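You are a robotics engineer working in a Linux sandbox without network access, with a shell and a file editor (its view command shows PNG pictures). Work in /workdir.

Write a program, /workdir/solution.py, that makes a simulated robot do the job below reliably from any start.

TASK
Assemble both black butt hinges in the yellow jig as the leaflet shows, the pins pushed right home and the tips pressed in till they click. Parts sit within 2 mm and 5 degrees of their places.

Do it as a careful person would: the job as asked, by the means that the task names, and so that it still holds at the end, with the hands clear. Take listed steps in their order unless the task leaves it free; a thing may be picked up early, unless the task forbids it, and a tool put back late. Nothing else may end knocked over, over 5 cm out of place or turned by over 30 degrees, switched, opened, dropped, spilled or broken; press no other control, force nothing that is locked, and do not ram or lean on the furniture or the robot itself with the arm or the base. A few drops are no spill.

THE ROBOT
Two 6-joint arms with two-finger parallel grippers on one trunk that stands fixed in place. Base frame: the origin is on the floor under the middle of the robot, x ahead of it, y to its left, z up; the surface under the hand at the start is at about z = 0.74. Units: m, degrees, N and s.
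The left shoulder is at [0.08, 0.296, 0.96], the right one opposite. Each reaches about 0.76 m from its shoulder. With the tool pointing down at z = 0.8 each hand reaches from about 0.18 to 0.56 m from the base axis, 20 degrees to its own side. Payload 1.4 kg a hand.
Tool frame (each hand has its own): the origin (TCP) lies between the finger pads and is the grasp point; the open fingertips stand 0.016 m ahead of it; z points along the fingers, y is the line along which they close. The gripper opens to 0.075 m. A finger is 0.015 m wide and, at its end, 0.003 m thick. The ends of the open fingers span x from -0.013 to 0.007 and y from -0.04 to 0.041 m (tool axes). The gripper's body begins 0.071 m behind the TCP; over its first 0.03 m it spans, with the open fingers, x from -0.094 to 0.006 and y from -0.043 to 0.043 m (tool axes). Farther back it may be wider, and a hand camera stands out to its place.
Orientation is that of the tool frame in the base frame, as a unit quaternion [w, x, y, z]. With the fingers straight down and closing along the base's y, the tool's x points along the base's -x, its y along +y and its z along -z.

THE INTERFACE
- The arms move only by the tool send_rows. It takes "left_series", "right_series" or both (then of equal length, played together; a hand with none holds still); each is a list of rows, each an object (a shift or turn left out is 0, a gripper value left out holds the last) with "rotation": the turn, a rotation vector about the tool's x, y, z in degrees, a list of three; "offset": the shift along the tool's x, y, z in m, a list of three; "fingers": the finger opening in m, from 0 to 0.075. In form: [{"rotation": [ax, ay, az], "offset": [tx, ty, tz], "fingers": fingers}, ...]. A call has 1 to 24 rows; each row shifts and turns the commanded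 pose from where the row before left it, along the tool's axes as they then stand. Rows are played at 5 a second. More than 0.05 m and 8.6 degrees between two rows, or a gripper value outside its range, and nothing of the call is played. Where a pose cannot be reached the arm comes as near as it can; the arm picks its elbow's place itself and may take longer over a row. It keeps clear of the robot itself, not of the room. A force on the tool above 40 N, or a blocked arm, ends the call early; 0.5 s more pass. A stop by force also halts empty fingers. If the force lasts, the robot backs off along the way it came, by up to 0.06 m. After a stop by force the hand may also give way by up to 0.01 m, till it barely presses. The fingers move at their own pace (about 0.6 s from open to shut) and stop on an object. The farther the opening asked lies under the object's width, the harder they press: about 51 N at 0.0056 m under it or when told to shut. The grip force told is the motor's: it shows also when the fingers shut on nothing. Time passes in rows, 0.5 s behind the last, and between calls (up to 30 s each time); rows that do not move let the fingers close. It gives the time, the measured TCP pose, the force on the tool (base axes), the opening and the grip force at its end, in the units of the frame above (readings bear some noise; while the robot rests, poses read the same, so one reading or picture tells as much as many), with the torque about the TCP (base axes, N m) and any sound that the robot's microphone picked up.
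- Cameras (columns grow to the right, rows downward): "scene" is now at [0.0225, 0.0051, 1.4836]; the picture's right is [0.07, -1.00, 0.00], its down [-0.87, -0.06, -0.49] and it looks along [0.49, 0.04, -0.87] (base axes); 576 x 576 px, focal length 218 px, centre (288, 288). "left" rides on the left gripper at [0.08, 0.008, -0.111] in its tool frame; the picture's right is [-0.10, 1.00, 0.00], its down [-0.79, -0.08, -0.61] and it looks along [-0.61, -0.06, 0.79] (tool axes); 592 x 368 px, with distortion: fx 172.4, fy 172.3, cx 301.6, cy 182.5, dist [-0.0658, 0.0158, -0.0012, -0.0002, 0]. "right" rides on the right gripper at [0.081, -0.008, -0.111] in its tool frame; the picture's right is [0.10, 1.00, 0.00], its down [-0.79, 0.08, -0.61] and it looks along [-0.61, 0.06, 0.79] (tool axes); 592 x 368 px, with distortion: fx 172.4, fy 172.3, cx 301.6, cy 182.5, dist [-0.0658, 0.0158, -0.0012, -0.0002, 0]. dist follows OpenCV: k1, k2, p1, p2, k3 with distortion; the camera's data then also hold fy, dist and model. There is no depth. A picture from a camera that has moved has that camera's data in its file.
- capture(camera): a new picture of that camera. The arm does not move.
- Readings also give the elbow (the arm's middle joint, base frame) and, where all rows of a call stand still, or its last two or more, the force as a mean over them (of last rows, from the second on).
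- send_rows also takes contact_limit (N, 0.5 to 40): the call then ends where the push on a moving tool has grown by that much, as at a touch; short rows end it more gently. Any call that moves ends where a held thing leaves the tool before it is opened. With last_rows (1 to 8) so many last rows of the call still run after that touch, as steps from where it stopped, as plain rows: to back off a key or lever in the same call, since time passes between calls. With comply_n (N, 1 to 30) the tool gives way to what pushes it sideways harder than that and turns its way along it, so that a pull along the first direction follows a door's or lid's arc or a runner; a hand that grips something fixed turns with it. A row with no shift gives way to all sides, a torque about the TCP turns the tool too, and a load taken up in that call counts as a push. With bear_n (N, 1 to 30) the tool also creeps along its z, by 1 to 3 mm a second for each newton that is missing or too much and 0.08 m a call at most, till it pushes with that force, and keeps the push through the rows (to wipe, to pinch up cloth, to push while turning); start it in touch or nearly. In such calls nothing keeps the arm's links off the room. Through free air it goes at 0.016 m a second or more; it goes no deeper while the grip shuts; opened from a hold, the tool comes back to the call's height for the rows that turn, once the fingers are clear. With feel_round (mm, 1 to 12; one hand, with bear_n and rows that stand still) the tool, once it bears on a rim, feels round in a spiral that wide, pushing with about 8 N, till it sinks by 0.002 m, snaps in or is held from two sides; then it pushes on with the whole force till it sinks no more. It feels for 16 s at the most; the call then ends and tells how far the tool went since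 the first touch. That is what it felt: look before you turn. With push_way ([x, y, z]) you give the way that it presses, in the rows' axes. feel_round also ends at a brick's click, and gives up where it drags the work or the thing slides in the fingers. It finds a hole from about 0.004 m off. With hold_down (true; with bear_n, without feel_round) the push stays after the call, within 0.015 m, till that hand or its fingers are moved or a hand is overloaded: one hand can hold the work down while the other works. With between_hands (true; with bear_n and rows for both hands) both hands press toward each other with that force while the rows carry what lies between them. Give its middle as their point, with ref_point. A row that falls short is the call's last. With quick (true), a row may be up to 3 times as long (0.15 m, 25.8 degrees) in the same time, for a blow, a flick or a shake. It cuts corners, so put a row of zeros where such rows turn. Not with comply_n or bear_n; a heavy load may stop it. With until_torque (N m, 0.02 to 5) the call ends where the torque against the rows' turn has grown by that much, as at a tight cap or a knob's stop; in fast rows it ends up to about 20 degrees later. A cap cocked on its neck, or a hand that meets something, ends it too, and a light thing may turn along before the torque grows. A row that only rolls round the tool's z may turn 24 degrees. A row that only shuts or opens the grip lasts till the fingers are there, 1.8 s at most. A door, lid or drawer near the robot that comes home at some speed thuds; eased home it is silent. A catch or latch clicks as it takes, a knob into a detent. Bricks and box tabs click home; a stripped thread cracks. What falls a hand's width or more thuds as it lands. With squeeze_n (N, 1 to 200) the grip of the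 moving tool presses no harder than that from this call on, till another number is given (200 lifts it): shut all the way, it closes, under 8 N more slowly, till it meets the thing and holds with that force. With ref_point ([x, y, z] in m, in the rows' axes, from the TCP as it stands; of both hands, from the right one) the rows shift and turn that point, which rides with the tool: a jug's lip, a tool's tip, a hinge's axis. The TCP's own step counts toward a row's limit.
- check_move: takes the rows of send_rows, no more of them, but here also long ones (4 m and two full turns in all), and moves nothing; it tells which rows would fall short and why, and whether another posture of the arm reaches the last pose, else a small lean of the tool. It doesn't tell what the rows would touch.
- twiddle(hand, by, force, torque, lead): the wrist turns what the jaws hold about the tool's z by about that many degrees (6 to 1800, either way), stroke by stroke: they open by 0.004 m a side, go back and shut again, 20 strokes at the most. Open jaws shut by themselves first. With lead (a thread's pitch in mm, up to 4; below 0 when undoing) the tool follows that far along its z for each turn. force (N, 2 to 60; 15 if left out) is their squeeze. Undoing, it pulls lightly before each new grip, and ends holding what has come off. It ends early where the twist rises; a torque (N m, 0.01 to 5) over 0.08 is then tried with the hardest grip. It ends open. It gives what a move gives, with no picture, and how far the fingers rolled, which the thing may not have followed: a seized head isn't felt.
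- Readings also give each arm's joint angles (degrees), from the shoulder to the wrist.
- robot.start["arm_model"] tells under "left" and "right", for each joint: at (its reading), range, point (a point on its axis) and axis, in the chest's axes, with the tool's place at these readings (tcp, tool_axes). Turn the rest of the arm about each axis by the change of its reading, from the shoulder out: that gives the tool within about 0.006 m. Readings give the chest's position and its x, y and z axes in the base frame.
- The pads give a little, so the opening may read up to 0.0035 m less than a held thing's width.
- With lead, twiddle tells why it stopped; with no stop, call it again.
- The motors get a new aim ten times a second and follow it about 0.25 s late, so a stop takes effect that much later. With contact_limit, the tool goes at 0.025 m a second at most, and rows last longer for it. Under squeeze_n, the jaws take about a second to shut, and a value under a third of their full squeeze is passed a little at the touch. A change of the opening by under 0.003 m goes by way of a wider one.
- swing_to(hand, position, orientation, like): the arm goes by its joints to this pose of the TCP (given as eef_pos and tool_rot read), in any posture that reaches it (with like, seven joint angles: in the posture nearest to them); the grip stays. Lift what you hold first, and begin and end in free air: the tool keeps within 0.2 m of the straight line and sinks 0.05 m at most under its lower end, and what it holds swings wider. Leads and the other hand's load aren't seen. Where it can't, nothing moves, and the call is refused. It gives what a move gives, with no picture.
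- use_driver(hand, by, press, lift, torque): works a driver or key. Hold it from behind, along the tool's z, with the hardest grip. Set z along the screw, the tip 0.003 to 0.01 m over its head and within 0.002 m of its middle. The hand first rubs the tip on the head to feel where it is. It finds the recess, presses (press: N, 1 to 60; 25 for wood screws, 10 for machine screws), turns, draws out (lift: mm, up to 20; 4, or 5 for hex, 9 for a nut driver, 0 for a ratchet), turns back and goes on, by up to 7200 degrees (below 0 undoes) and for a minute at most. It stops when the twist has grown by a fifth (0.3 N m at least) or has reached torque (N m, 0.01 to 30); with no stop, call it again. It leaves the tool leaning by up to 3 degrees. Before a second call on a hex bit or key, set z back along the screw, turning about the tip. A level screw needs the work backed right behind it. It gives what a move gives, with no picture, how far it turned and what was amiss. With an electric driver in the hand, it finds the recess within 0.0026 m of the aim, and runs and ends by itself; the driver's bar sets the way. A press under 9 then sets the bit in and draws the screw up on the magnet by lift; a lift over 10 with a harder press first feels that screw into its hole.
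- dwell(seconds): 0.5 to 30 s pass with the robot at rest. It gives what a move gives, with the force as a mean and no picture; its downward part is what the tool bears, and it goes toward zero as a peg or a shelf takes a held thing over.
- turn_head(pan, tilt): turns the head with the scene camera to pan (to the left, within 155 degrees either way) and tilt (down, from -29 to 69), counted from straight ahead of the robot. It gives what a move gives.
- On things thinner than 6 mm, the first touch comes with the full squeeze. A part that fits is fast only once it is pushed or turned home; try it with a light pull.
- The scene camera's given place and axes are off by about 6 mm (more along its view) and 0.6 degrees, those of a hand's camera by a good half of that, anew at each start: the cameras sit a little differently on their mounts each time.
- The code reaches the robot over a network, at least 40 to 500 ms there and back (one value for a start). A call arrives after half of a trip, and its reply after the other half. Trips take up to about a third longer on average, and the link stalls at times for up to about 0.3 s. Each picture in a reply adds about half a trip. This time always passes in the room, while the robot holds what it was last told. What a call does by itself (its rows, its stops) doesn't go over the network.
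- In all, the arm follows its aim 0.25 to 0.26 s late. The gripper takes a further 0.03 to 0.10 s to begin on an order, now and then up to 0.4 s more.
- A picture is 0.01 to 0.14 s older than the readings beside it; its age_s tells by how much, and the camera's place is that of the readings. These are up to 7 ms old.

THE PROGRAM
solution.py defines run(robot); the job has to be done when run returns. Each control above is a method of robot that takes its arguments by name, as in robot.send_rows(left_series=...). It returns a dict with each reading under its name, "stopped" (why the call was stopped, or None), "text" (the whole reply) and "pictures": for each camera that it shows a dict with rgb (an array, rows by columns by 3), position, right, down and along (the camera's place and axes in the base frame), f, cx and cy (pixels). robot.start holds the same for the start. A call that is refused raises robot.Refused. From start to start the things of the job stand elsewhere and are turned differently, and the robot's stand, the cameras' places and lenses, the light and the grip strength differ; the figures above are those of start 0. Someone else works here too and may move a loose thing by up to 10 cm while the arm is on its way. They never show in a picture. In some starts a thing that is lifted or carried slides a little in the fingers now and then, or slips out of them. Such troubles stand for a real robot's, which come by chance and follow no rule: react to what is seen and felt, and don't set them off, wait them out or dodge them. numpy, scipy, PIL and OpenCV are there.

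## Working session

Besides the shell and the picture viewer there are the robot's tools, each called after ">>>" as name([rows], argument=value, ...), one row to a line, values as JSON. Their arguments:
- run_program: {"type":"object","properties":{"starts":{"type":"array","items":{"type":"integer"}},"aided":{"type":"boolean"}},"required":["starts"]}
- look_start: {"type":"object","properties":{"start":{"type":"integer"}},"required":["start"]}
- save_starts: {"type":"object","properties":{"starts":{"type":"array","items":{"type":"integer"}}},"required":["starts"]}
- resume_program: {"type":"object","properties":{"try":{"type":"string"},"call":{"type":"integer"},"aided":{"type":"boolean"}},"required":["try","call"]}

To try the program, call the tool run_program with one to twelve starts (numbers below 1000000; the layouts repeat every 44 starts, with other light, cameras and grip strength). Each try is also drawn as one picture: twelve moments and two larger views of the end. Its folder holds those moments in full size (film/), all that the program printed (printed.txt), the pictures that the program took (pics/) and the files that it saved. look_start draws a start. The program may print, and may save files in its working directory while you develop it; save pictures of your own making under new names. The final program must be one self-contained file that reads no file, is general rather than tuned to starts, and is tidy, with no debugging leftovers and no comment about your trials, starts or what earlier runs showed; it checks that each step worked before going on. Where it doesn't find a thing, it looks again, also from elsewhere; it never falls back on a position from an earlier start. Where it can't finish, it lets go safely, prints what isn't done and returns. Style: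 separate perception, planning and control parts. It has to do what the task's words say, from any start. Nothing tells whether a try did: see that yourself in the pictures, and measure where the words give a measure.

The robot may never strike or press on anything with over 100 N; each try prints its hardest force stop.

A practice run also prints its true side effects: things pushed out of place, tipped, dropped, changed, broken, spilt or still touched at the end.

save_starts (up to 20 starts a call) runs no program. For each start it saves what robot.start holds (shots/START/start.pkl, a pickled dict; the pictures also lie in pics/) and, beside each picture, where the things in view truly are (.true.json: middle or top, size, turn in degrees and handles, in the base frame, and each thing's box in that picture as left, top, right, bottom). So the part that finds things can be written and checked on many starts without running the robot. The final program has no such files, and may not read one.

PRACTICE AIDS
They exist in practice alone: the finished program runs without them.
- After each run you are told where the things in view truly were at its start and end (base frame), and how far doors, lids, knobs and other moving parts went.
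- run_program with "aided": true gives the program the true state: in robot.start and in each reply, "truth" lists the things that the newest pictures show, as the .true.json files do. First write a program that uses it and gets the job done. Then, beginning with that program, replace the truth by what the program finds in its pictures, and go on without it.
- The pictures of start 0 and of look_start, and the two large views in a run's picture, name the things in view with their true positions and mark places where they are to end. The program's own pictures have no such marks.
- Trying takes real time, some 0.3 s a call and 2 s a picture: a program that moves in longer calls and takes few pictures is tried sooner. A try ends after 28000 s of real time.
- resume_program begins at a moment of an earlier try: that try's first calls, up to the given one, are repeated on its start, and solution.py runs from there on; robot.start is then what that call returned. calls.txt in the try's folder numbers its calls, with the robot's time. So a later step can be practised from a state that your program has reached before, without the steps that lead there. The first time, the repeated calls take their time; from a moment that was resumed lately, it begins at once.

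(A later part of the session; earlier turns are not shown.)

View /tmp/a.png

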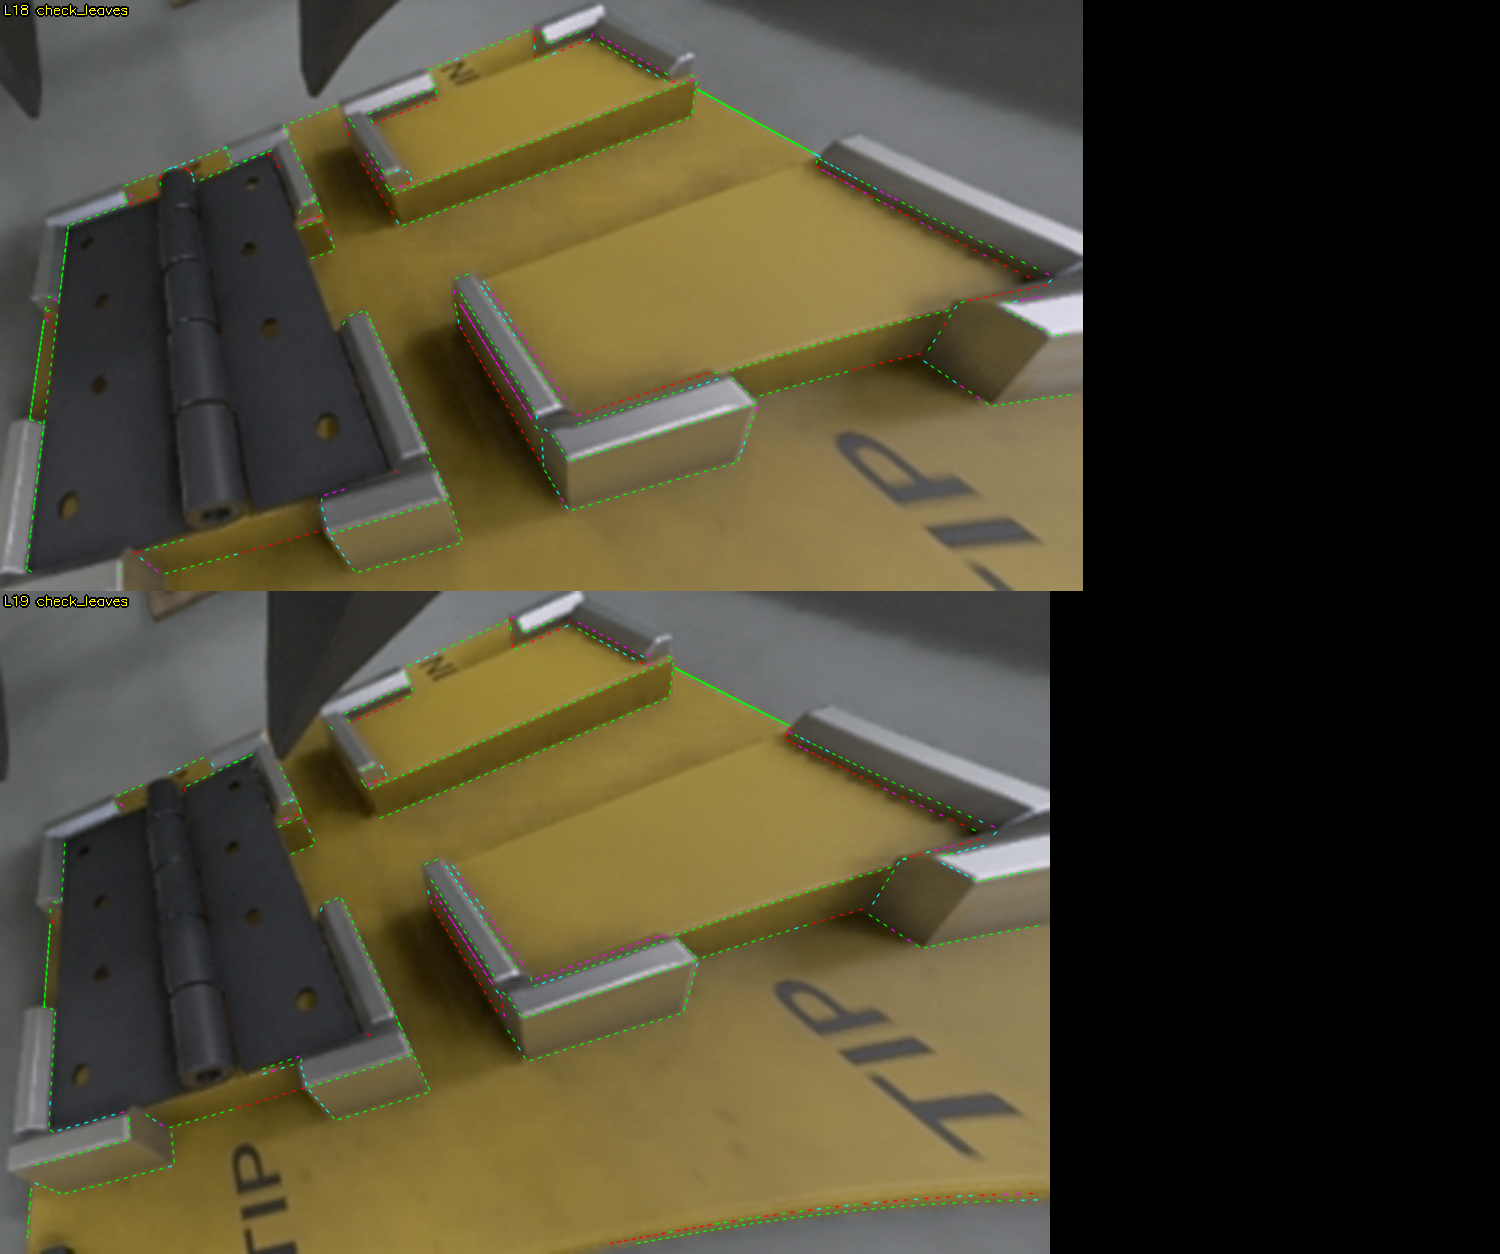

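```bash
cd /workdir; wc -l src/*.py; cat src/a_base.py src/b_shapes.py
```

```text
   86 src/a_base.py
  242 src/b_shapes.py
  168 src/c_vision.py
  338 src/d_fit.py
  229 src/e_plan.py
  164 src/f_control.py
  535 src/g_job.py
 1762 total
"""Assembles two butt hinges in their jig: for each nest two leaves, then the pin, then the tip.

The parts of this file, in order:
  geometry    rigid motions, and the shapes of the jig, the holders, the parts and the hand
  perception  the shapes are searched for in the pictures, and their edges fitted to them
  planning    the arm's kinematics and errors, and the choice of grips and viewpoints
  control     the moves of one arm
  the job     the steps of the leaflet, each with its check
"""
import copy
import itertools

import cv2
import numpy as np
from scipy.linalg import eigvalsh
from scipy.ndimage import zoom
from scipy.optimize import linprog
from scipy.spatial import ConvexHull
from scipy.spatial.transform import Rotation

MM = 0.001
DEG = np.pi / 180
X, Y, Z = np.eye(3)


class Trouble(Exception):
    """A step did not go as planned."""


# ======================================================================================
# Geometry: rigid motions (4 x 4 matrices; a twist is a shift followed by a rotation vector)
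# ======================================================================================

def unit(v):
    v = np.asarray(v, float)
    return v / np.maximum(np.linalg.norm(v, axis=-1, keepdims=True), 1e-12)


def rot(vector):
    return cv2.Rodrigues(np.asarray(vector, float))[0]


def rot_vector(matrix):
    return Rotation.from_matrix(matrix).as_rotvec()


def pose(position=(0, 0, 0), axes=None):
    out = np.eye(4)
    out[:3, 3] = position
    if axes is not None:
        out[:3, :3] = axes
    return out


def inverse(a):
    return pose(-a[:3, :3].T @ a[:3, 3], a[:3, :3].T)


def apply(a, points):
    return np.asarray(points, float) @ a[:3, :3].T + a[:3, 3]


def shifted(a, shift):
    return pose(a[:3, 3] + shift, a[:3, :3])


def twisted(a, twist):
    """The pose shifted, and turned about its own origin, along the outer axes."""
    return pose(a[:3, 3] + twist[:3], rot(twist[3:]) @ a[:3, :3])


def turned_about(a, point, vector):
    return pose(point, rot(vector)) @ shifted(a, -np.asarray(point))


def twist_between(a, b):
    return np.r_[b[:3, 3] - a[:3, 3], rot_vector(b[:3, :3] @ a[:3, :3].T)]


def heading(a):
    return np.arctan2(a[1, 0], a[0, 0])


def spread(shifts, turns, axes=np.eye(3)):
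    """Root of a twist's covariance, from its deviations in mm and degrees along the given axes."""
    return np.kron(np.eye(2), axes) * np.r_[np.ones(3) * shifts * MM, np.ones(3) * turns * DEG]


# ======================================================================================
# Geometry: the shapes, made of convex pieces (sizes in mm; a hinge's axis runs along y)
# ======================================================================================

TABLE_Z = 0.74
TABLE, YELLOW, SHADED, MIRRORED, STEEL, BLACK, WOOD, BRASS, HIDDEN = range(9)

KNUCKLE_RADIUS = 6.5 * MM
KNUCKLE_PITCH = 20.25 * MM
HINGE_HALF_LENGTH = 50 * MM
PLATE_THICKNESS = 3 * MM
HEAD_LENGTH = 16.5 * MM
PIN_LENGTH = 92 * MM
STEM_LENGTH = 6.5 * MM
NESTS = np.array([(55, 0, 30.5), (-65, 0, 30.5)]) * MM      # hinge axes in the jig, far nest first

# A finger's outline as its camera sees it, in tool axes; y counts outward from the gap.
FINGER_OUTLINE = np.array([(-36.9, 1.25, -20), (-6.3, -0.25, 13.85), (5.15, 0.15, 15.8), (5.9, 2.75, 16),
                           (6.15, 7.6, -11.7), (6.55, 22.35, -48)]) * MM


class Solid:
    """A convex piece of a body, in one paint."""

    def __init__(self, corners, paint):
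        self.corners, self.paint = np.asarray(corners, float) * MM, paint
        hull = ConvexHull(self.corners)
        keys = np.round(hull.equations * [1, 1, 1, 10], 4) + 0.0
        _, first, face = np.unique(keys, axis=0, return_index=True, return_inverse=True)
        face = face.ravel()
        self.planes, self.volume = hull.equations[first], hull.volume
        edges = np.array([(*np.delete(hull.simplices[i], k), face[i], face[j])
                          for i, around in enumerate(hull.neighbors) for k, j in enumerate(around)
                          if face[i] < face[j]])
        self.ends, self.faces = edges[:, :2], edges[:, 2:]
        self.centre = (self.corners.min(0) + self.corners.max(0)) / 2
        self.radius = np.linalg.norm(self.corners - self.centre, axis=1).max()

    def hit(self, eyes, rays):
        """Which rays meet the solid, how far from their eyes, and the normals of the faces met."""
        to_centre = self.centre - eyes
        along = np.sum(rays * to_centre, axis=1)
        near = np.flatnonzero((np.sum(to_centre ** 2, axis=1) - along ** 2 < self.radius ** 2)
                              & (along > -self.radius))
        slope = rays[near] @ self.planes[:, :3].T
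        slope[slope == 0] = 1e-12
        reach = -self.heights(eyes[near] if len(eyes) > 1 else eyes) / slope
        enter = np.where(slope < 0, reach, 0)
        met = enter.max(axis=1) < np.where(slope > 0, reach, np.inf).min(axis=1)
        return near[met], enter[met].max(axis=1), self.planes[enter[met].argmax(axis=1), :3]

    def heights(self, points):
        """How far the points lie outside each face."""
        return points @ self.planes[:, :3].T + self.planes[:, 3]


class Body:
    """A rigid thing and where it is thought to be."""

    def __init__(self, name, shape, place):
        self.name, self.shape, self.pose = name, shape, place

    def at(self, place):
        return Body(self.name, self.shape, place)

    def corners(self):
        return apply(self.pose, np.concatenate([solid.corners for solid in self.shape]))

    def centre(self):
        """The centre of mass."""
        return apply(self.pose, np.average([solid.centre for solid in self.shape], axis=0,
                                           weights=[solid.volume for solid in self.shape]))

    def distances(self, points):
        """About how far the points lie from the body; below zero inside it."""
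        own = apply(inverse(self.pose), points)
        return np.min([solid.heights(own).max(axis=1) for solid in self.shape], axis=0)


def cast(eyes, rays, bodies):
    """Depth, paint and normal of what each ray meets first; the table lies behind all."""
    eyes = np.atleast_2d(eyes)
    depth = np.where(rays[:, 2] < 0, (TABLE_Z - eyes[:, 2]) / np.minimum(rays[:, 2], -1e-9), np.inf)
    paint, normals = np.full(len(rays), TABLE), np.tile(Z, (len(rays), 1))
    for body in bodies:
        own_eyes, own_rays = apply(inverse(body.pose), eyes), rays @ body.pose[:3, :3]
        for solid in body.shape:
            met, reach, faces = solid.hit(own_eyes, own_rays)
            front = reach < depth[met]
            met = met[front]
            depth[met], paint[met], normals[met] = reach[front], solid.paint, faces[front] @ body.pose[:3, :3].T
    return depth, paint, normals


def render(eye, rays, bodies):
    """Depth and look along each ray: upright yellow faces lie in shade, and steel mirrors the yellow."""
    depth, paint, normals = cast(eye, rays, bodies)
    paint[(paint == YELLOW) & (normals[:, 2] < 0.5)] = SHADED
    steel = np.flatnonzero((paint == STEEL) & (normals[:, 2] < 0.9))
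    if len(steel):
        rays, normals = rays[steel], normals[steel]
        bounced = rays - 2 * normals * np.sum(rays * normals, axis=1, keepdims=True)
        beyond = cast(eye + rays * depth[steel, None] + 0.01 * MM * normals, bounced, bodies)[1]
        paint[steel[beyond == YELLOW]] = MIRRORED
    return depth, paint


def box(xs, ys, zs, paint):
    return Solid(list(itertools.product(xs, ys, zs)), paint)


def round_piece(profile, paint):
    """A piece turned about y, from (y, radius) pairs."""
    angles = (np.arange(20) + 0.5) * np.pi / 10
    return Solid([(1.006 * r * np.cos(a), y, 1.006 * r * np.sin(a)) for y, r in profile for a in angles], paint)


def bolt(x, y, radius, zs, sides):
    angles = np.arange(sides) * 2 * np.pi / sides
    return Solid([(x + radius * np.cos(a), y + radius * np.sin(a), z) for z in zs for a in angles], BLACK)


def board(half_x, half_y):
    """The wooden foot of a holder, screwed down at two corners."""
    return [box((-half_x, half_x), (-half_y, half_y), (0, 7.45), WOOD),
            *(bolt(s * (half_x - 7.5), -s * (half_y - 7.6), 4.4, (7.45, 8.45), 12) for s in (-1, 1))]


def slab(middle, half, zs):
    """A yellow block with bevelled top edges."""
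    return Solid([(*(middle + corner * (np.array(half) - inset)), z)
                  for corner in np.array([(1, 1), (1, -1), (-1, 1), (-1, -1)])
                  for inset, z in ((0, zs[0]), (0, zs[1] - 0.6), (0.6, zs[1]))], YELLOW)


def jig_shape():
    def wall(foot, top, flare):
        return [(0, foot), (0, top - 4.3), (flare, top), (7.3, top), (7.3, foot)]

    shape = [slab((0, 0), (119.9, 85.85), (1.6, 8))]
    shape += [bolt(x, y, 6.2, (8, 13), 6) for x in (-108.6, 108.6) for y in (-74.8, 74.8)]
    for middle, side in itertools.product((60.1, -59.9), (-1, 1)):
        shape.append(slab((middle, side * 33.7), (48.85, 16.2), (8, 24)))
        for end, inner in ((1, 16), (-1, 26.2)):
            shape.append(Solid([(middle + end * (41.7 + out), side * y, z)
                                for out, z in wall(24, 31, 2.35) for y in (18.9, 49.5)], STEEL))
            shape.append(Solid([(middle + end * x, side * (50.75 + out), z)
                                for out, z in wall(8, 32.15, 2.7) for x in (inner, 49)], STEEL))
    return shape


def tray_shape():
    return board(84.7, 134.5) + [box((-71.5, 66), (middle + side * 18.8, middle + side * 44.2), (7.45, 18), WOOD)
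                                 for middle in (-67, 67) for side in (-1, 1)]


def pin_rack_shape():
    return board(44.7, 65.7) + [box((x - 4, x + 4), (y - 4, y + 4), (7.45, 21.3), WOOD)
                                for x in (-24, 24) for y in (-30, 38)]


def tip_rack_shape():
    return board(21.6, 54.7) + [box((-4, 4), (y - 7, y + 7), (7.45, 17), WOOD) for y in (-28, 28)]


def leaf_shape(width, knuckles):
    """The plate, which runs to x = width, then the knuckles, then the webs that join them."""
    inner, spans = np.copysign(7.8, width), [(20.3 * k - 9.35, 20.3 * k + 9.35) for k in knuckles]
    return [box((inner, width), (-50, 50), (-6.5, -3.35), BLACK),
            *(round_piece([(y, 6.15) for y in span], BLACK) for span in spans),
            *(box((0, inner), span, (-6.5, -3.35), BLACK) for span in spans)]


def button_shape(way, length, taper):
    """A pin or a tip: its origin is at the shoulder, and its shank runs the given way along y."""
    return [round_piece([(0, 6.4), (-way * 12.4, 6.4), (-way * 15, 5.2), (-way * 16.2, 2.6)], BRASS),
            round_piece([(0, 2.8), (way * (length - taper), 2.8), (way * length, 1.3)], BRASS)]


def hand_shape(gap, margin=0.0):
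    """The fingers and the gripper's body, grown by a margin."""
    def section(z, back, inner, outer, side):
        return [(x, side * (gap / 2 / MM + y), z) for x in (back - 1.4 * margin, 6.1 + margin)
                for y in (inner - margin, outer + margin)]

    levels = [(16 + margin, -4.4, 0, 2.8), (-11.7, -29.4, 0.9, 7.6), (-66, -78, 2.5, 30)]
    fingers = [Solid(section(*low, side) + section(*high, side), HIDDEN)
               for side in (-1, 1) for low, high in zip(levels, levels[1:])]
    return fingers + [box((-100, 12), (-60, 60), (-200, -56), HIDDEN)]


JIG, TRAY, PIN_RACK, TIP_RACK = "jig", "leaf tray", "pin rack", "tip rack"
LEAF3, LEAF2, PIN, TIP = "three-knuckle leaf", "two-knuckle leaf", "pin", "tip"
SHADE = "shade under the knuckles"
SHAPES = {JIG: jig_shape(), TRAY: tray_shape(), PIN_RACK: pin_rack_shape(), TIP_RACK: tip_rack_shape(),
          LEAF3: leaf_shape(46.2, (-2, 0, 2)), LEAF2: leaf_shape(-35.65, (-1, 1)),
          PIN: button_shape(1, 91.7, 5), TIP: button_shape(-1, 6, 2.3),
          SHADE: [box((-9, 9), (-50, 50), (-6.6, -6.3), HIDDEN)]}
LEAVES = (LEAF3, LEAF2)

# Each kind of part has a holder, with two slots.
HOLDERS = {LEAF3: TRAY, LEAF2: TRAY, PIN: PIN_RACK, TIP: TIP_RACK}
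SLOTS = {LEAF3: [(21.8, -67, 24.5), (21.8, 67, 24.5)], LEAF2: [(-25.5, -67, 24.5), (-25.5, 67, 24.5)],
         PIN: [(-24, -40, 24.3), (24, -40, 24.3)], TIP: [(0, -35, 23.3), (0, 21, 23.3)]}

# The space behind the jig, where the leaflet leans back; the hands keep out of it.
LEAFLET_SPACE = [Solid([(x, y, z) for z in (0, 270) for x in (125 + 0.3 * z, 450) for y in (-350, 350)], HIDDEN)]


def body_of(name, place):
    return Body(name, SHAPES[name], place)


def underside(name):
    """Points on which a part can rest, in its own axes."""
    corners = np.concatenate([solid.corners for solid in SHAPES[name]])
    low, high = corners.min(axis=0) + 0.3 * MM, corners.max(axis=0) - 0.3 * MM
    xs = np.linspace(low[0], high[0], 12) if name in LEAVES else [0]
    below = np.array([(x, y, -0.02) for x in xs for y in np.linspace(low[1], high[1], 30)])
    depth = cast(below, np.tile(Z, (len(below), 1)), [body_of(name, pose())])[0]
    return (below + depth[:, None].clip(0, 1) * Z)[depth < 1]


UNDERSIDES = {name: underside(name) for name in HOLDERS}


def rested(name, place, scene):
    """The part at that spot, lowered and tilted till it rests on what lies under it."""
    body = body_of(name, place)
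    roll = 0.25 if name in LEAVES else 0
    for _ in range(4):
        points, centre = apply(body.pose, UNDERSIDES[name]), body.centre()
        gaps = cast(points + 0.1 * Z, np.tile(-Z, (len(points), 1)), scene)[0] - 0.1
        axes = unit(body.pose[:3, :2].T * [1, 1, 0])
        rises = np.column_stack([np.ones(len(points)), *(np.cross(axis, points - centre)[:, 2] for axis in axes)])
        move = linprog([1, 0, 0], -rises, gaps, bounds=[(None, None), (-0.25, 0.25), (-roll, roll)]).x
        body.pose = shifted(turned_about(body.pose, centre, move[1:] @ axes), move[0] * Z)
        if np.abs(move[1:]).max() < 0.5 * DEG:
            break
    return body
```

```bash
cd /workdir; cat src/e_plan.py src/f_control.py
```

```text
# ======================================================================================
# Planning: the arm's kinematics and its errors
# ======================================================================================

FOLDED_ELBOW = 146 * DEG     # bent much more, the arm meets the robot's trunk


class Kinematics:
    """The six moving joints of one arm, from the robot's own arm model."""

    def __init__(self, start, side):
        model = start["arm_model"][side]
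        self.moving = [i for i, (low, high) in enumerate(model["range"]) if high > low]
        chest = pose(start["chest position"], np.array(start["chest axes"]).T)
        self.home = np.radians(model["at"])[self.moving]
        self.limits = np.radians(model["range"])[self.moving]
        self.points = apply(chest, np.array(model["point"])[self.moving])
        self.axes = unit(np.array(model["axis"])[self.moving]) @ chest[:3, :3].T
        self.tool = chest @ pose(model["tcp"], Rotation.from_matrix(np.array(model["tool_axes"]).T).as_matrix())

    def forward(self, angles):
        """The tool's pose, and its twist for each joint's turn."""
        turn, shift = np.eye(3), np.zeros(3)
        axes, points = np.empty((6, 3)), np.empty((6, 3))
        for i in range(6):
            axes[i], points[i] = turn @ self.axes[i], turn @ self.points[i] + shift
            turn = turn @ rot(self.axes[i] * (angles[i] - self.home[i]))
            shift = points[i] - turn @ self.points[i]
        tool = pose(shift, turn) @ self.tool
        return tool, np.vstack([np.cross(axes, tool[:3, 3] - points).T, axes.T])

    def solve(self, goal, angles):
        """Joint angles for a pose, sought from the given ones; None where it is out of reach."""
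        scale = np.array([1, 1, 1, 0.2, 0.2, 0.2])
        for _ in range(25):
            tool, jacobian = self.forward(angles)
            miss = np.r_[goal[:3, 3] - tool[:3, 3], cv2.Rodrigues(goal[:3, :3] @ tool[:3, :3].T)[0].ravel()] * scale
            if np.linalg.norm(miss) < 3e-5:
                return angles
            jacobian = jacobian * scale[:, None]
            step = np.linalg.solve(jacobian.T @ jacobian + 2e-5 * np.eye(6), jacobian.T @ miss)
            angles = np.clip(angles + step * min(1, 0.4 / np.abs(step).max()), *self.limits.T)
        return None

    def strain(self, goal):
        """Zero for a pose in easy reach, one or more near a joint's end, infinite out of reach."""
        angles = self.solve(goal, np.radians([0, 35, 80, 45, 90, 0]))
        if angles is None:
            return np.inf
        room = np.minimum(angles - self.limits[:, 0], self.limits[:, 1] - angles)
        room[2] = angles[2] - self.limits[2, 0]
        lacking = np.r_[np.radians([16, 16, 65, 16, 16, 14]) - room, angles[2] - FOLDED_ELBOW]
        return float(np.sum(np.maximum(lacking / np.radians([8, 8, 22, 8, 8, 6, 4]), 0) ** 2))


class ArmError:
    """Learns from the pictures how the true tool pose differs from the reading (a Gaussian process).

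    The difference is a sum of joint offsets, the joints' play, an error common to the whole
    table, and a rest that changes slowly with the posture.
    """

    OFFSETS = np.radians([1.2, 1.2, 1.2, 2.0, 2.0, 3.0])
    PLAY = np.radians([0.2, 0.1, 0.1, 0.15, 0.25, 0.3])
    COMMON = spread(np.array([7, 7, 2]), np.array([0.3, 0.3, 1.0])) ** 2
    REST = spread(3, 0.7) ** 2

    def __init__(self, kinematics):
        self.kinematics, self.states, self.errors, self.noises = kinematics, [], [], []
        self.precision = np.zeros((0, 0))

    def state(self, angles, travel):
        return angles, travel, self.kinematics.forward(angles)[1]

    def kernel(self, a, b):
        joints = self.OFFSETS ** 2 + self.PLAY ** 2 * np.exp(-np.abs(a[1] - b[1]) / (0.5 * DEG))
        near = np.exp(-0.5 * np.sum((a[0] - b[0]) ** 2) / (25 * DEG) ** 2)
        return (a[2] * joints) @ b[2].T + self.COMMON + near * self.REST

    def learn(self, angles, travel, error, covariance):
        self.states.append(self.state(angles, travel))
        self.errors.append(error)
        self.noises.append(covariance + spread(0.1, 0.05) ** 2)
        self.precision = np.linalg.inv(np.block([[self.kernel(a, b) + (noise if a is b else 0) for b in self.states]
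                                                 for a, noise in zip(self.states, self.noises)]))

    def predict(self, angles, travel):
        """The expected error and its covariance."""
        here = self.state(angles, travel)
        if not self.states:
            return np.zeros(6), self.kernel(here, here)
        cross = np.hstack([self.kernel(here, state) for state in self.states])
        gain = cross @ self.precision
        return gain @ np.concatenate(self.errors), self.kernel(here, here) - gain @ cross.T


# ======================================================================================
# Planning: grips and viewpoints
# ======================================================================================

DOWN = np.diag([-1.0, 1.0, -1.0])


def astride(side, lean, slant):
    """The tool's axes for fingers that close across a hinge's axis, with the camera outward.

    The fingers lean away from the robot, about that axis, and slant toward the robot's middle;
    both lengthen the reach.
    """
    return rot(-lean * Y) @ rot(-side * slant * X) @ rot(-side * np.pi / 2 * Z) @ DOWN


def grip_on(side, along, depth, lean, slant):
    """The tool's pose in a part's axes: the pads meet the axis at y = along and reach depth beyond it."""
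    axes = astride(side, 0, slant)
    pad = (FINGER_OUTLINE * [1, 0, 1] @ axes.T)[:, 1:]
    lowest = np.argmin(pad[:, 1])
    level = pad[lowest, 1] + depth
    ends = [np.interp(level, edge[:, 1], edge[:, 0]) for edge in (pad[lowest::-1], pad[lowest:])]
    return pose(axes=rot(-lean * Y)) @ pose((0, along - np.mean(ends), -level), axes)


def handles(name, side):
    """Where a part can be held, best first: the place along its axis, and the greatest depth."""
    if name in LEAVES:
        return [(side * k * KNUCKLE_PITCH, 5.5 * MM) for k in ((0, 2, -2) if name == LEAF3 else (1, -1))]
    return np.array([(-8, 9), (-7.5, 4.5)] if name == PIN else [(11.5, 9), (9.5, 4.5)]) * MM


def grip_for(name, side, handle, lean, slant):
    """Leaves are held by a knuckle, as deep as the plate allows; pins and tips by the head."""
    along, depth = handle
    if name in LEAVES:
        rise = np.sin(lean) * (1 if name == LEAF3 else -1)
        room = KNUCKLE_RADIUS - PLATE_THICKNESS + min(KNUCKLE_RADIUS * rise, (KNUCKLE_RADIUS + 2.8 * MM) * rise)
        depth = min(room / np.cos(lean), depth)
    return grip_on(side, along, depth, lean, slant)


STRADDLE = 22 * MM          # the fingers' opening on the way to and from a part
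HAND_POINTS = np.concatenate([zoom(solid.corners.reshape(2, 2, 2, 3), (5, 3, 1, 1), order=1).reshape(-1, 3) for solid in
                              hand_shape(STRADDLE) + [box((55, 105), (-25, 25), (-135, -90), HIDDEN)]])


def has_room(tool, obstacles):
    points = apply(tool, HAND_POINTS)
    return points[:, 2].min() > TABLE_Z and all(body.distances(points).min() > -0.7 * MM for body in obstacles)


def tipped(seat, angle):
    """A two-knuckle leaf's pose with its outer edge on the seat and its knuckles raised."""
    edge = apply(seat, SHAPES[LEAF2][0].corners.min(axis=0))
    return turned_about(seat, edge, -angle * seat[:3, 1])


def transfer_cost(name, slant, first, second):
    """How awkward it is to take a part with one lean and to bring it with another."""
    turn, cost = second - first, (first ** 2 + second ** 2) / (60 * DEG) ** 2
    if name == LEAF3:
        return np.inf if turn else cost + (slant / (45 * DEG)) ** 2 + ((first - 12 * DEG) / (22 * DEG)) ** 4
    if name == LEAF2:
        return np.inf if turn < 0 else (cost + (slant / (35 * DEG)) ** 2 + (max(first, 0) / (9 * DEG)) ** 4
                                        + (turn / (16 * DEG)) ** 2)
    return cost + ((slant - 28 * DEG) / (20 * DEG)) ** 2


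def plan_transfer(kinematics, sides, part, seat, obstacles):
    """The grip for taking a part, and the part's pose for bringing it to a seat; None where there is none.

    A pin or tip may be turned about its axis on the way, and a two-knuckle leaf may arrive
    tipped, where the seat needs a greater lean than the grip can have.
    """
    leans = np.arange(-16, 36, 4) * DEG
    for side in sides:
        for handle in handles(part.name, side):
            plans = []
            for slant in np.arange(0, 41, 5) * DEG:
                grips = [grip_for(part.name, side, handle, lean, slant) for lean in leans]
                taking = [kinematics.strain(part.pose @ grip) for grip in grips]
                bringing = [kinematics.strain(seat @ grip) for grip in grips]
                for first, second in itertools.product(range(len(leans)), repeat=2):
                    cost = taking[first] + bringing[second] + transfer_cost(part.name, slant, leans[first], leans[second])
                    if cost < 12:
                        plans.append((cost, grips[first], leans[second] - leans[first]))
            for _, grip, turn in sorted(plans, key=lambda plan: plan[0]):
                arrival = tipped(seat, turn) if part.name == LEAF2 else seat @ pose(axes=rot(-turn * Y))
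                if has_room(part.pose @ grip, obstacles) and has_room(arrival @ grip, obstacles):
                    return grip, arrival
    return None


def easiest(kinematics, choices):
    """Of (cost, pose) pairs, the pose with the least cost and strain together."""
    cost, tool = min(((cost + kinematics.strain(tool), tool) for cost, tool in choices), key=lambda pair: pair[0],
                     default=(np.inf, None))
    if cost > 12:
        raise Trouble("a place is out of the arm's reach")
    return tool


LEANS = np.arange(0, 41, 5) * DEG


def overhead(kinematics, point, distance):
    """A tool pose from which the hand's camera looks down on a point, with the fingers beyond it."""
    bearing = np.arctan2(*(point - kinematics.points[0])[1::-1])
    return easiest(kinematics, ((lean, pose(point, rot(bearing * Z) @ rot(-lean * Y) @ DOWN)
                                 @ pose((-0.045, 0, 0.11 - distance))) for lean in LEANS))


def close_view(kinematics, side, seat, distance):
    """A tool pose from which the hand's camera looks along a hinge and down on a seat."""
    return easiest(kinematics, (((lean / (45 * DEG)) ** 2 + (slant / (40 * DEG)) ** 2,
                                 seat @ pose(axes=astride(side, lean, slant)) @ pose((-0.05, 0, 0.11 - distance)))
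                                for lean, slant in itertools.product(LEANS, repeat=2)))


def plan_push(kinematics, side, seat):
    """The tool's pose with the fingers' slanted edges against a head that is home, and where they touch."""
    def against(lean, slant):
        upper, lower = FINGER_OUTLINE[:2] * [1, 0, 1] @ astride(side, 0, slant).T
        touch = lower + (upper - lower) * 5 * MM / (upper - lower)[2]
        return seat @ pose(axes=rot(-lean * Y)) @ pose(side * HEAD_LENGTH * Y - touch, astride(side, 0, slant))

    tool = easiest(kinematics, (((lean / (45 * DEG)) ** 2 + ((slant - 32 * DEG) / (15 * DEG)) ** 2, against(lean, slant))
                                for lean, slant in itertools.product(LEANS, LEANS[3:])))
    return tool, apply(inverse(tool) @ seat, side * HEAD_LENGTH * Y)


# ======================================================================================
# Control: one arm
# ======================================================================================

OPEN = 0.075
JOINT_STIFFNESS = np.array([80, 80, 80, 10, 10, 10])      # N m per radian


class Arm:
    """Moves are given in true poses; the arm turns them into commands for its soft joints."""

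    def __init__(self, robot, name):
        self.robot, self.name, self.side = robot, name, 1 if name == "left" else -1
        self.kinematics = Kinematics(robot.start, name)
        self.error = ArmError(self.kinematics)
        self.angles, self.travel = self.kinematics.home, np.zeros(6)
        self.note(robot.start)
        self.command = self.reading
        self.lead = np.zeros(6)     # how far the command lies from the reading in free air
        self.mount = None           # the camera's pose in the tool frame
        self.held = None            # the part in the fingers
        self.hold = None            # its pose in the tool frame
        self.clicks = 0             # how many snaps were heard during this arm's moves

    def note(self, reply):
        w, x, y, z = reply[f"{self.name}_tool_rot"]
        self.reading = pose(reply[f"{self.name}_eef_pos"], Rotation.from_quat([x, y, z, w]).as_matrix())
        angles = np.radians(reply[f"{self.name}_joint angles"])[self.kinematics.moving]
        self.travel = self.travel + np.abs(angles - self.angles)
        self.angles, self.reply = angles, reply
        self.gap = reply[f"{self.name}_finger_gap"]
        self.force = np.array(reply[f"{self.name}_force"])

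    @property
    def tool(self):
        """The best guess of the true tool pose."""
        return twisted(self.reading, self.error.predict(self.angles, self.travel)[0])

    def reading_at(self, goal):
        """What the arm would read at a true pose."""
        reading, angles = twisted(goal, twist_between(self.tool, self.reading)), self.angles
        for _ in range(2):
            angles = self.kinematics.solve(reading, angles)
            if angles is None:
                raise Trouble(f"a pose is out of the {self.name} arm's reach")
            travel = self.travel + np.abs(angles - self.angles)
            reading = twisted(goal, -self.error.predict(angles, travel)[0])
        return reading

    def call(self, control, **arguments):
        try:
            self.note(getattr(self.robot, control)(**arguments))
        except self.robot.Refused as refusal:
            self.command = self.reading
            raise Trouble(f"the {self.name} arm refused a move: {refusal}") from refusal
        self.clicks += any(sound in str(self.reply.get("heard")) for sound in ("snap", "click"))
        if self.reply["stopped"]:
            self.command = self.reading
            raise Trouble(f"the {self.name} arm {self.reply['stopped']}")
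        if "out of reach" in self.reply["text"]:
            self.command = self.reading
            raise Trouble(f"the {self.name} arm fell short of a pose")

    def capture(self):
        return Picture(self.robot.capture(camera=self.name)["pictures"][self.name])

    def swing(self, goal):
        x, y, z, w = Rotation.from_matrix(goal[:3, :3]).as_quat()
        self.call("swing_to", hand=self.name, position=goal[:3, 3].tolist(), orientation=[float(v) for v in (w, x, y, z)])
        self.command = goal

    def play(self, commands, step=25 * MM, fingers=None):
        """Leads the command along straight lines, by at most step a row."""
        rows = []
        for command in commands:
            twist = twist_between(self.command, command)
            count = int(max(np.linalg.norm(twist[:3]) / step, np.linalg.norm(twist[3:]) / (7 * DEG))) + 1
            for _ in range(count):
                following = twisted(self.command, twist / count)
                change, self.command = inverse(self.command) @ following, following
                rows.append({"offset": change[:3, 3].tolist(), "rotation": (rot_vector(change[:3, :3]) / DEG).tolist()})
        if fingers is not None:
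            rows[0]["fingers"] = float(fingers)
        for first in range(0, len(rows), 24):
            self.call("send_rows", **{f"{self.name}_series": rows[first:first + 24]})

    def move(self, *goals, **options):
        """Goes through true poses."""
        self.play([twisted(self.reading_at(goal), self.lead) for goal in goals], **options)

    def settle(self, goal, within=1.0, tries=5, point=(0, 0, 0)):
        """Corrects the command till a point of the tool rests within so many mm of its true goal."""
        for _ in range(tries):
            lead = twist_between(self.reading, self.command)
            if np.linalg.norm(lead[:3]) > 20 * MM:
                self.play([self.reading], step=5 * MM)
                raise Trouble(f"something is in the {self.name} hand's way")
            tool = self.tool
            miss = twist_between(tool, goal)
            if (np.all(np.abs(apply(goal, point) - apply(tool, point)) < np.multiply(within, MM))
                    and np.abs(miss[3:]).max() < max(np.min(within), 0.8) * DEG):
                self.lead = (self.lead + lead) / 2
                return True
            self.play([twisted(self.command, 0.7 * miss)], step=5 * MM)
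        return False

    def reach(self, goal, within=1.0, tries=5, point=(0, 0, 0), **options):
        self.move(goal, **options)
        return self.settle(goal, within, tries, point)

    def fingers(self, gap):
        self.play([self.command], fingers=gap)

    def short(self, goal, way):
        """How far the tool still has to go along a way."""
        return (goal[:3, 3] - self.tool[:3, 3]) @ way

    def feed(self, goal, way, till, slack, steer):
        """Follows a line to till short of its goal; False where the tool falls behind by the slack."""
        lag = 0.0
        while (short := self.short(goal, way)) > till:
            stride = min(slack / 3, short - till + 1.5 * MM)
            aside = twist_between(self.tool, shifted(goal, -short * way))
            self.play([twisted(self.command, steer * aside + np.r_[stride * way, 0, 0, 0])], step=3 * MM)
            lag += stride - (short - self.short(goal, way))
            if lag > slack:
                return False
        return True

    def loaded(self, force, point):
        """The command at which the joints exert that much more force at a point of the tool."""
        tool, jacobian = self.kinematics.forward(self.angles)
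        torques = jacobian.T @ np.r_[force, np.cross(tool[:3, :3] @ point, force)]
        angles = self.kinematics.solve(self.command, self.angles)
        if angles is None:
            raise Trouble(f"the {self.name} arm cannot push any harder there")
        before, after = (self.kinematics.forward(angles + share * torques / JOINT_STIFFNESS)[0] for share in (0, 1))
        return twisted(self.command, twist_between(before, after))

    def press(self, goal, way, point, force, rock=0.0):
        """Raises the push step by step to a force, and takes it back; False where nothing held against it."""
        commands, met = [self.command], True
        while met and 3 * len(commands) <= force:
            commands.append(self.loaded(3 * way, point))
            self.play(commands[-1:], step=5 * MM)
            met = self.short(goal, way) > -(9 + 1.5 * len(commands)) * MM
        if met and rock:
            across = np.cross(way, Z)
            self.play([shifted(commands[-1], rock * side) for side in (-Z, Z, 2 * across, -2 * across, 0 * Z)], step=3 * MM)
        self.play(commands[-2::-1], step=8 * MM)
        return met

    def sway(self, goal, way, across):
        """Slides what bears on an edge a little to either side; True once it has sunk past the edge."""
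        start, short = self.command, self.short(goal, way)
        for side in np.array([1, -1]) * np.copysign(1, self.short(goal, across)):
            for _ in range(9):
                if self.short(goal, side * across) < -2.5 * MM or self.short(goal, way) < short - 1.5 * MM:
                    break
                self.play([self.loaded(0.8 * side * across, np.zeros(3))], step=2 * MM)
        self.play([start], step=4 * MM)
        return self.short(goal, way) < short - 1.5 * MM
```

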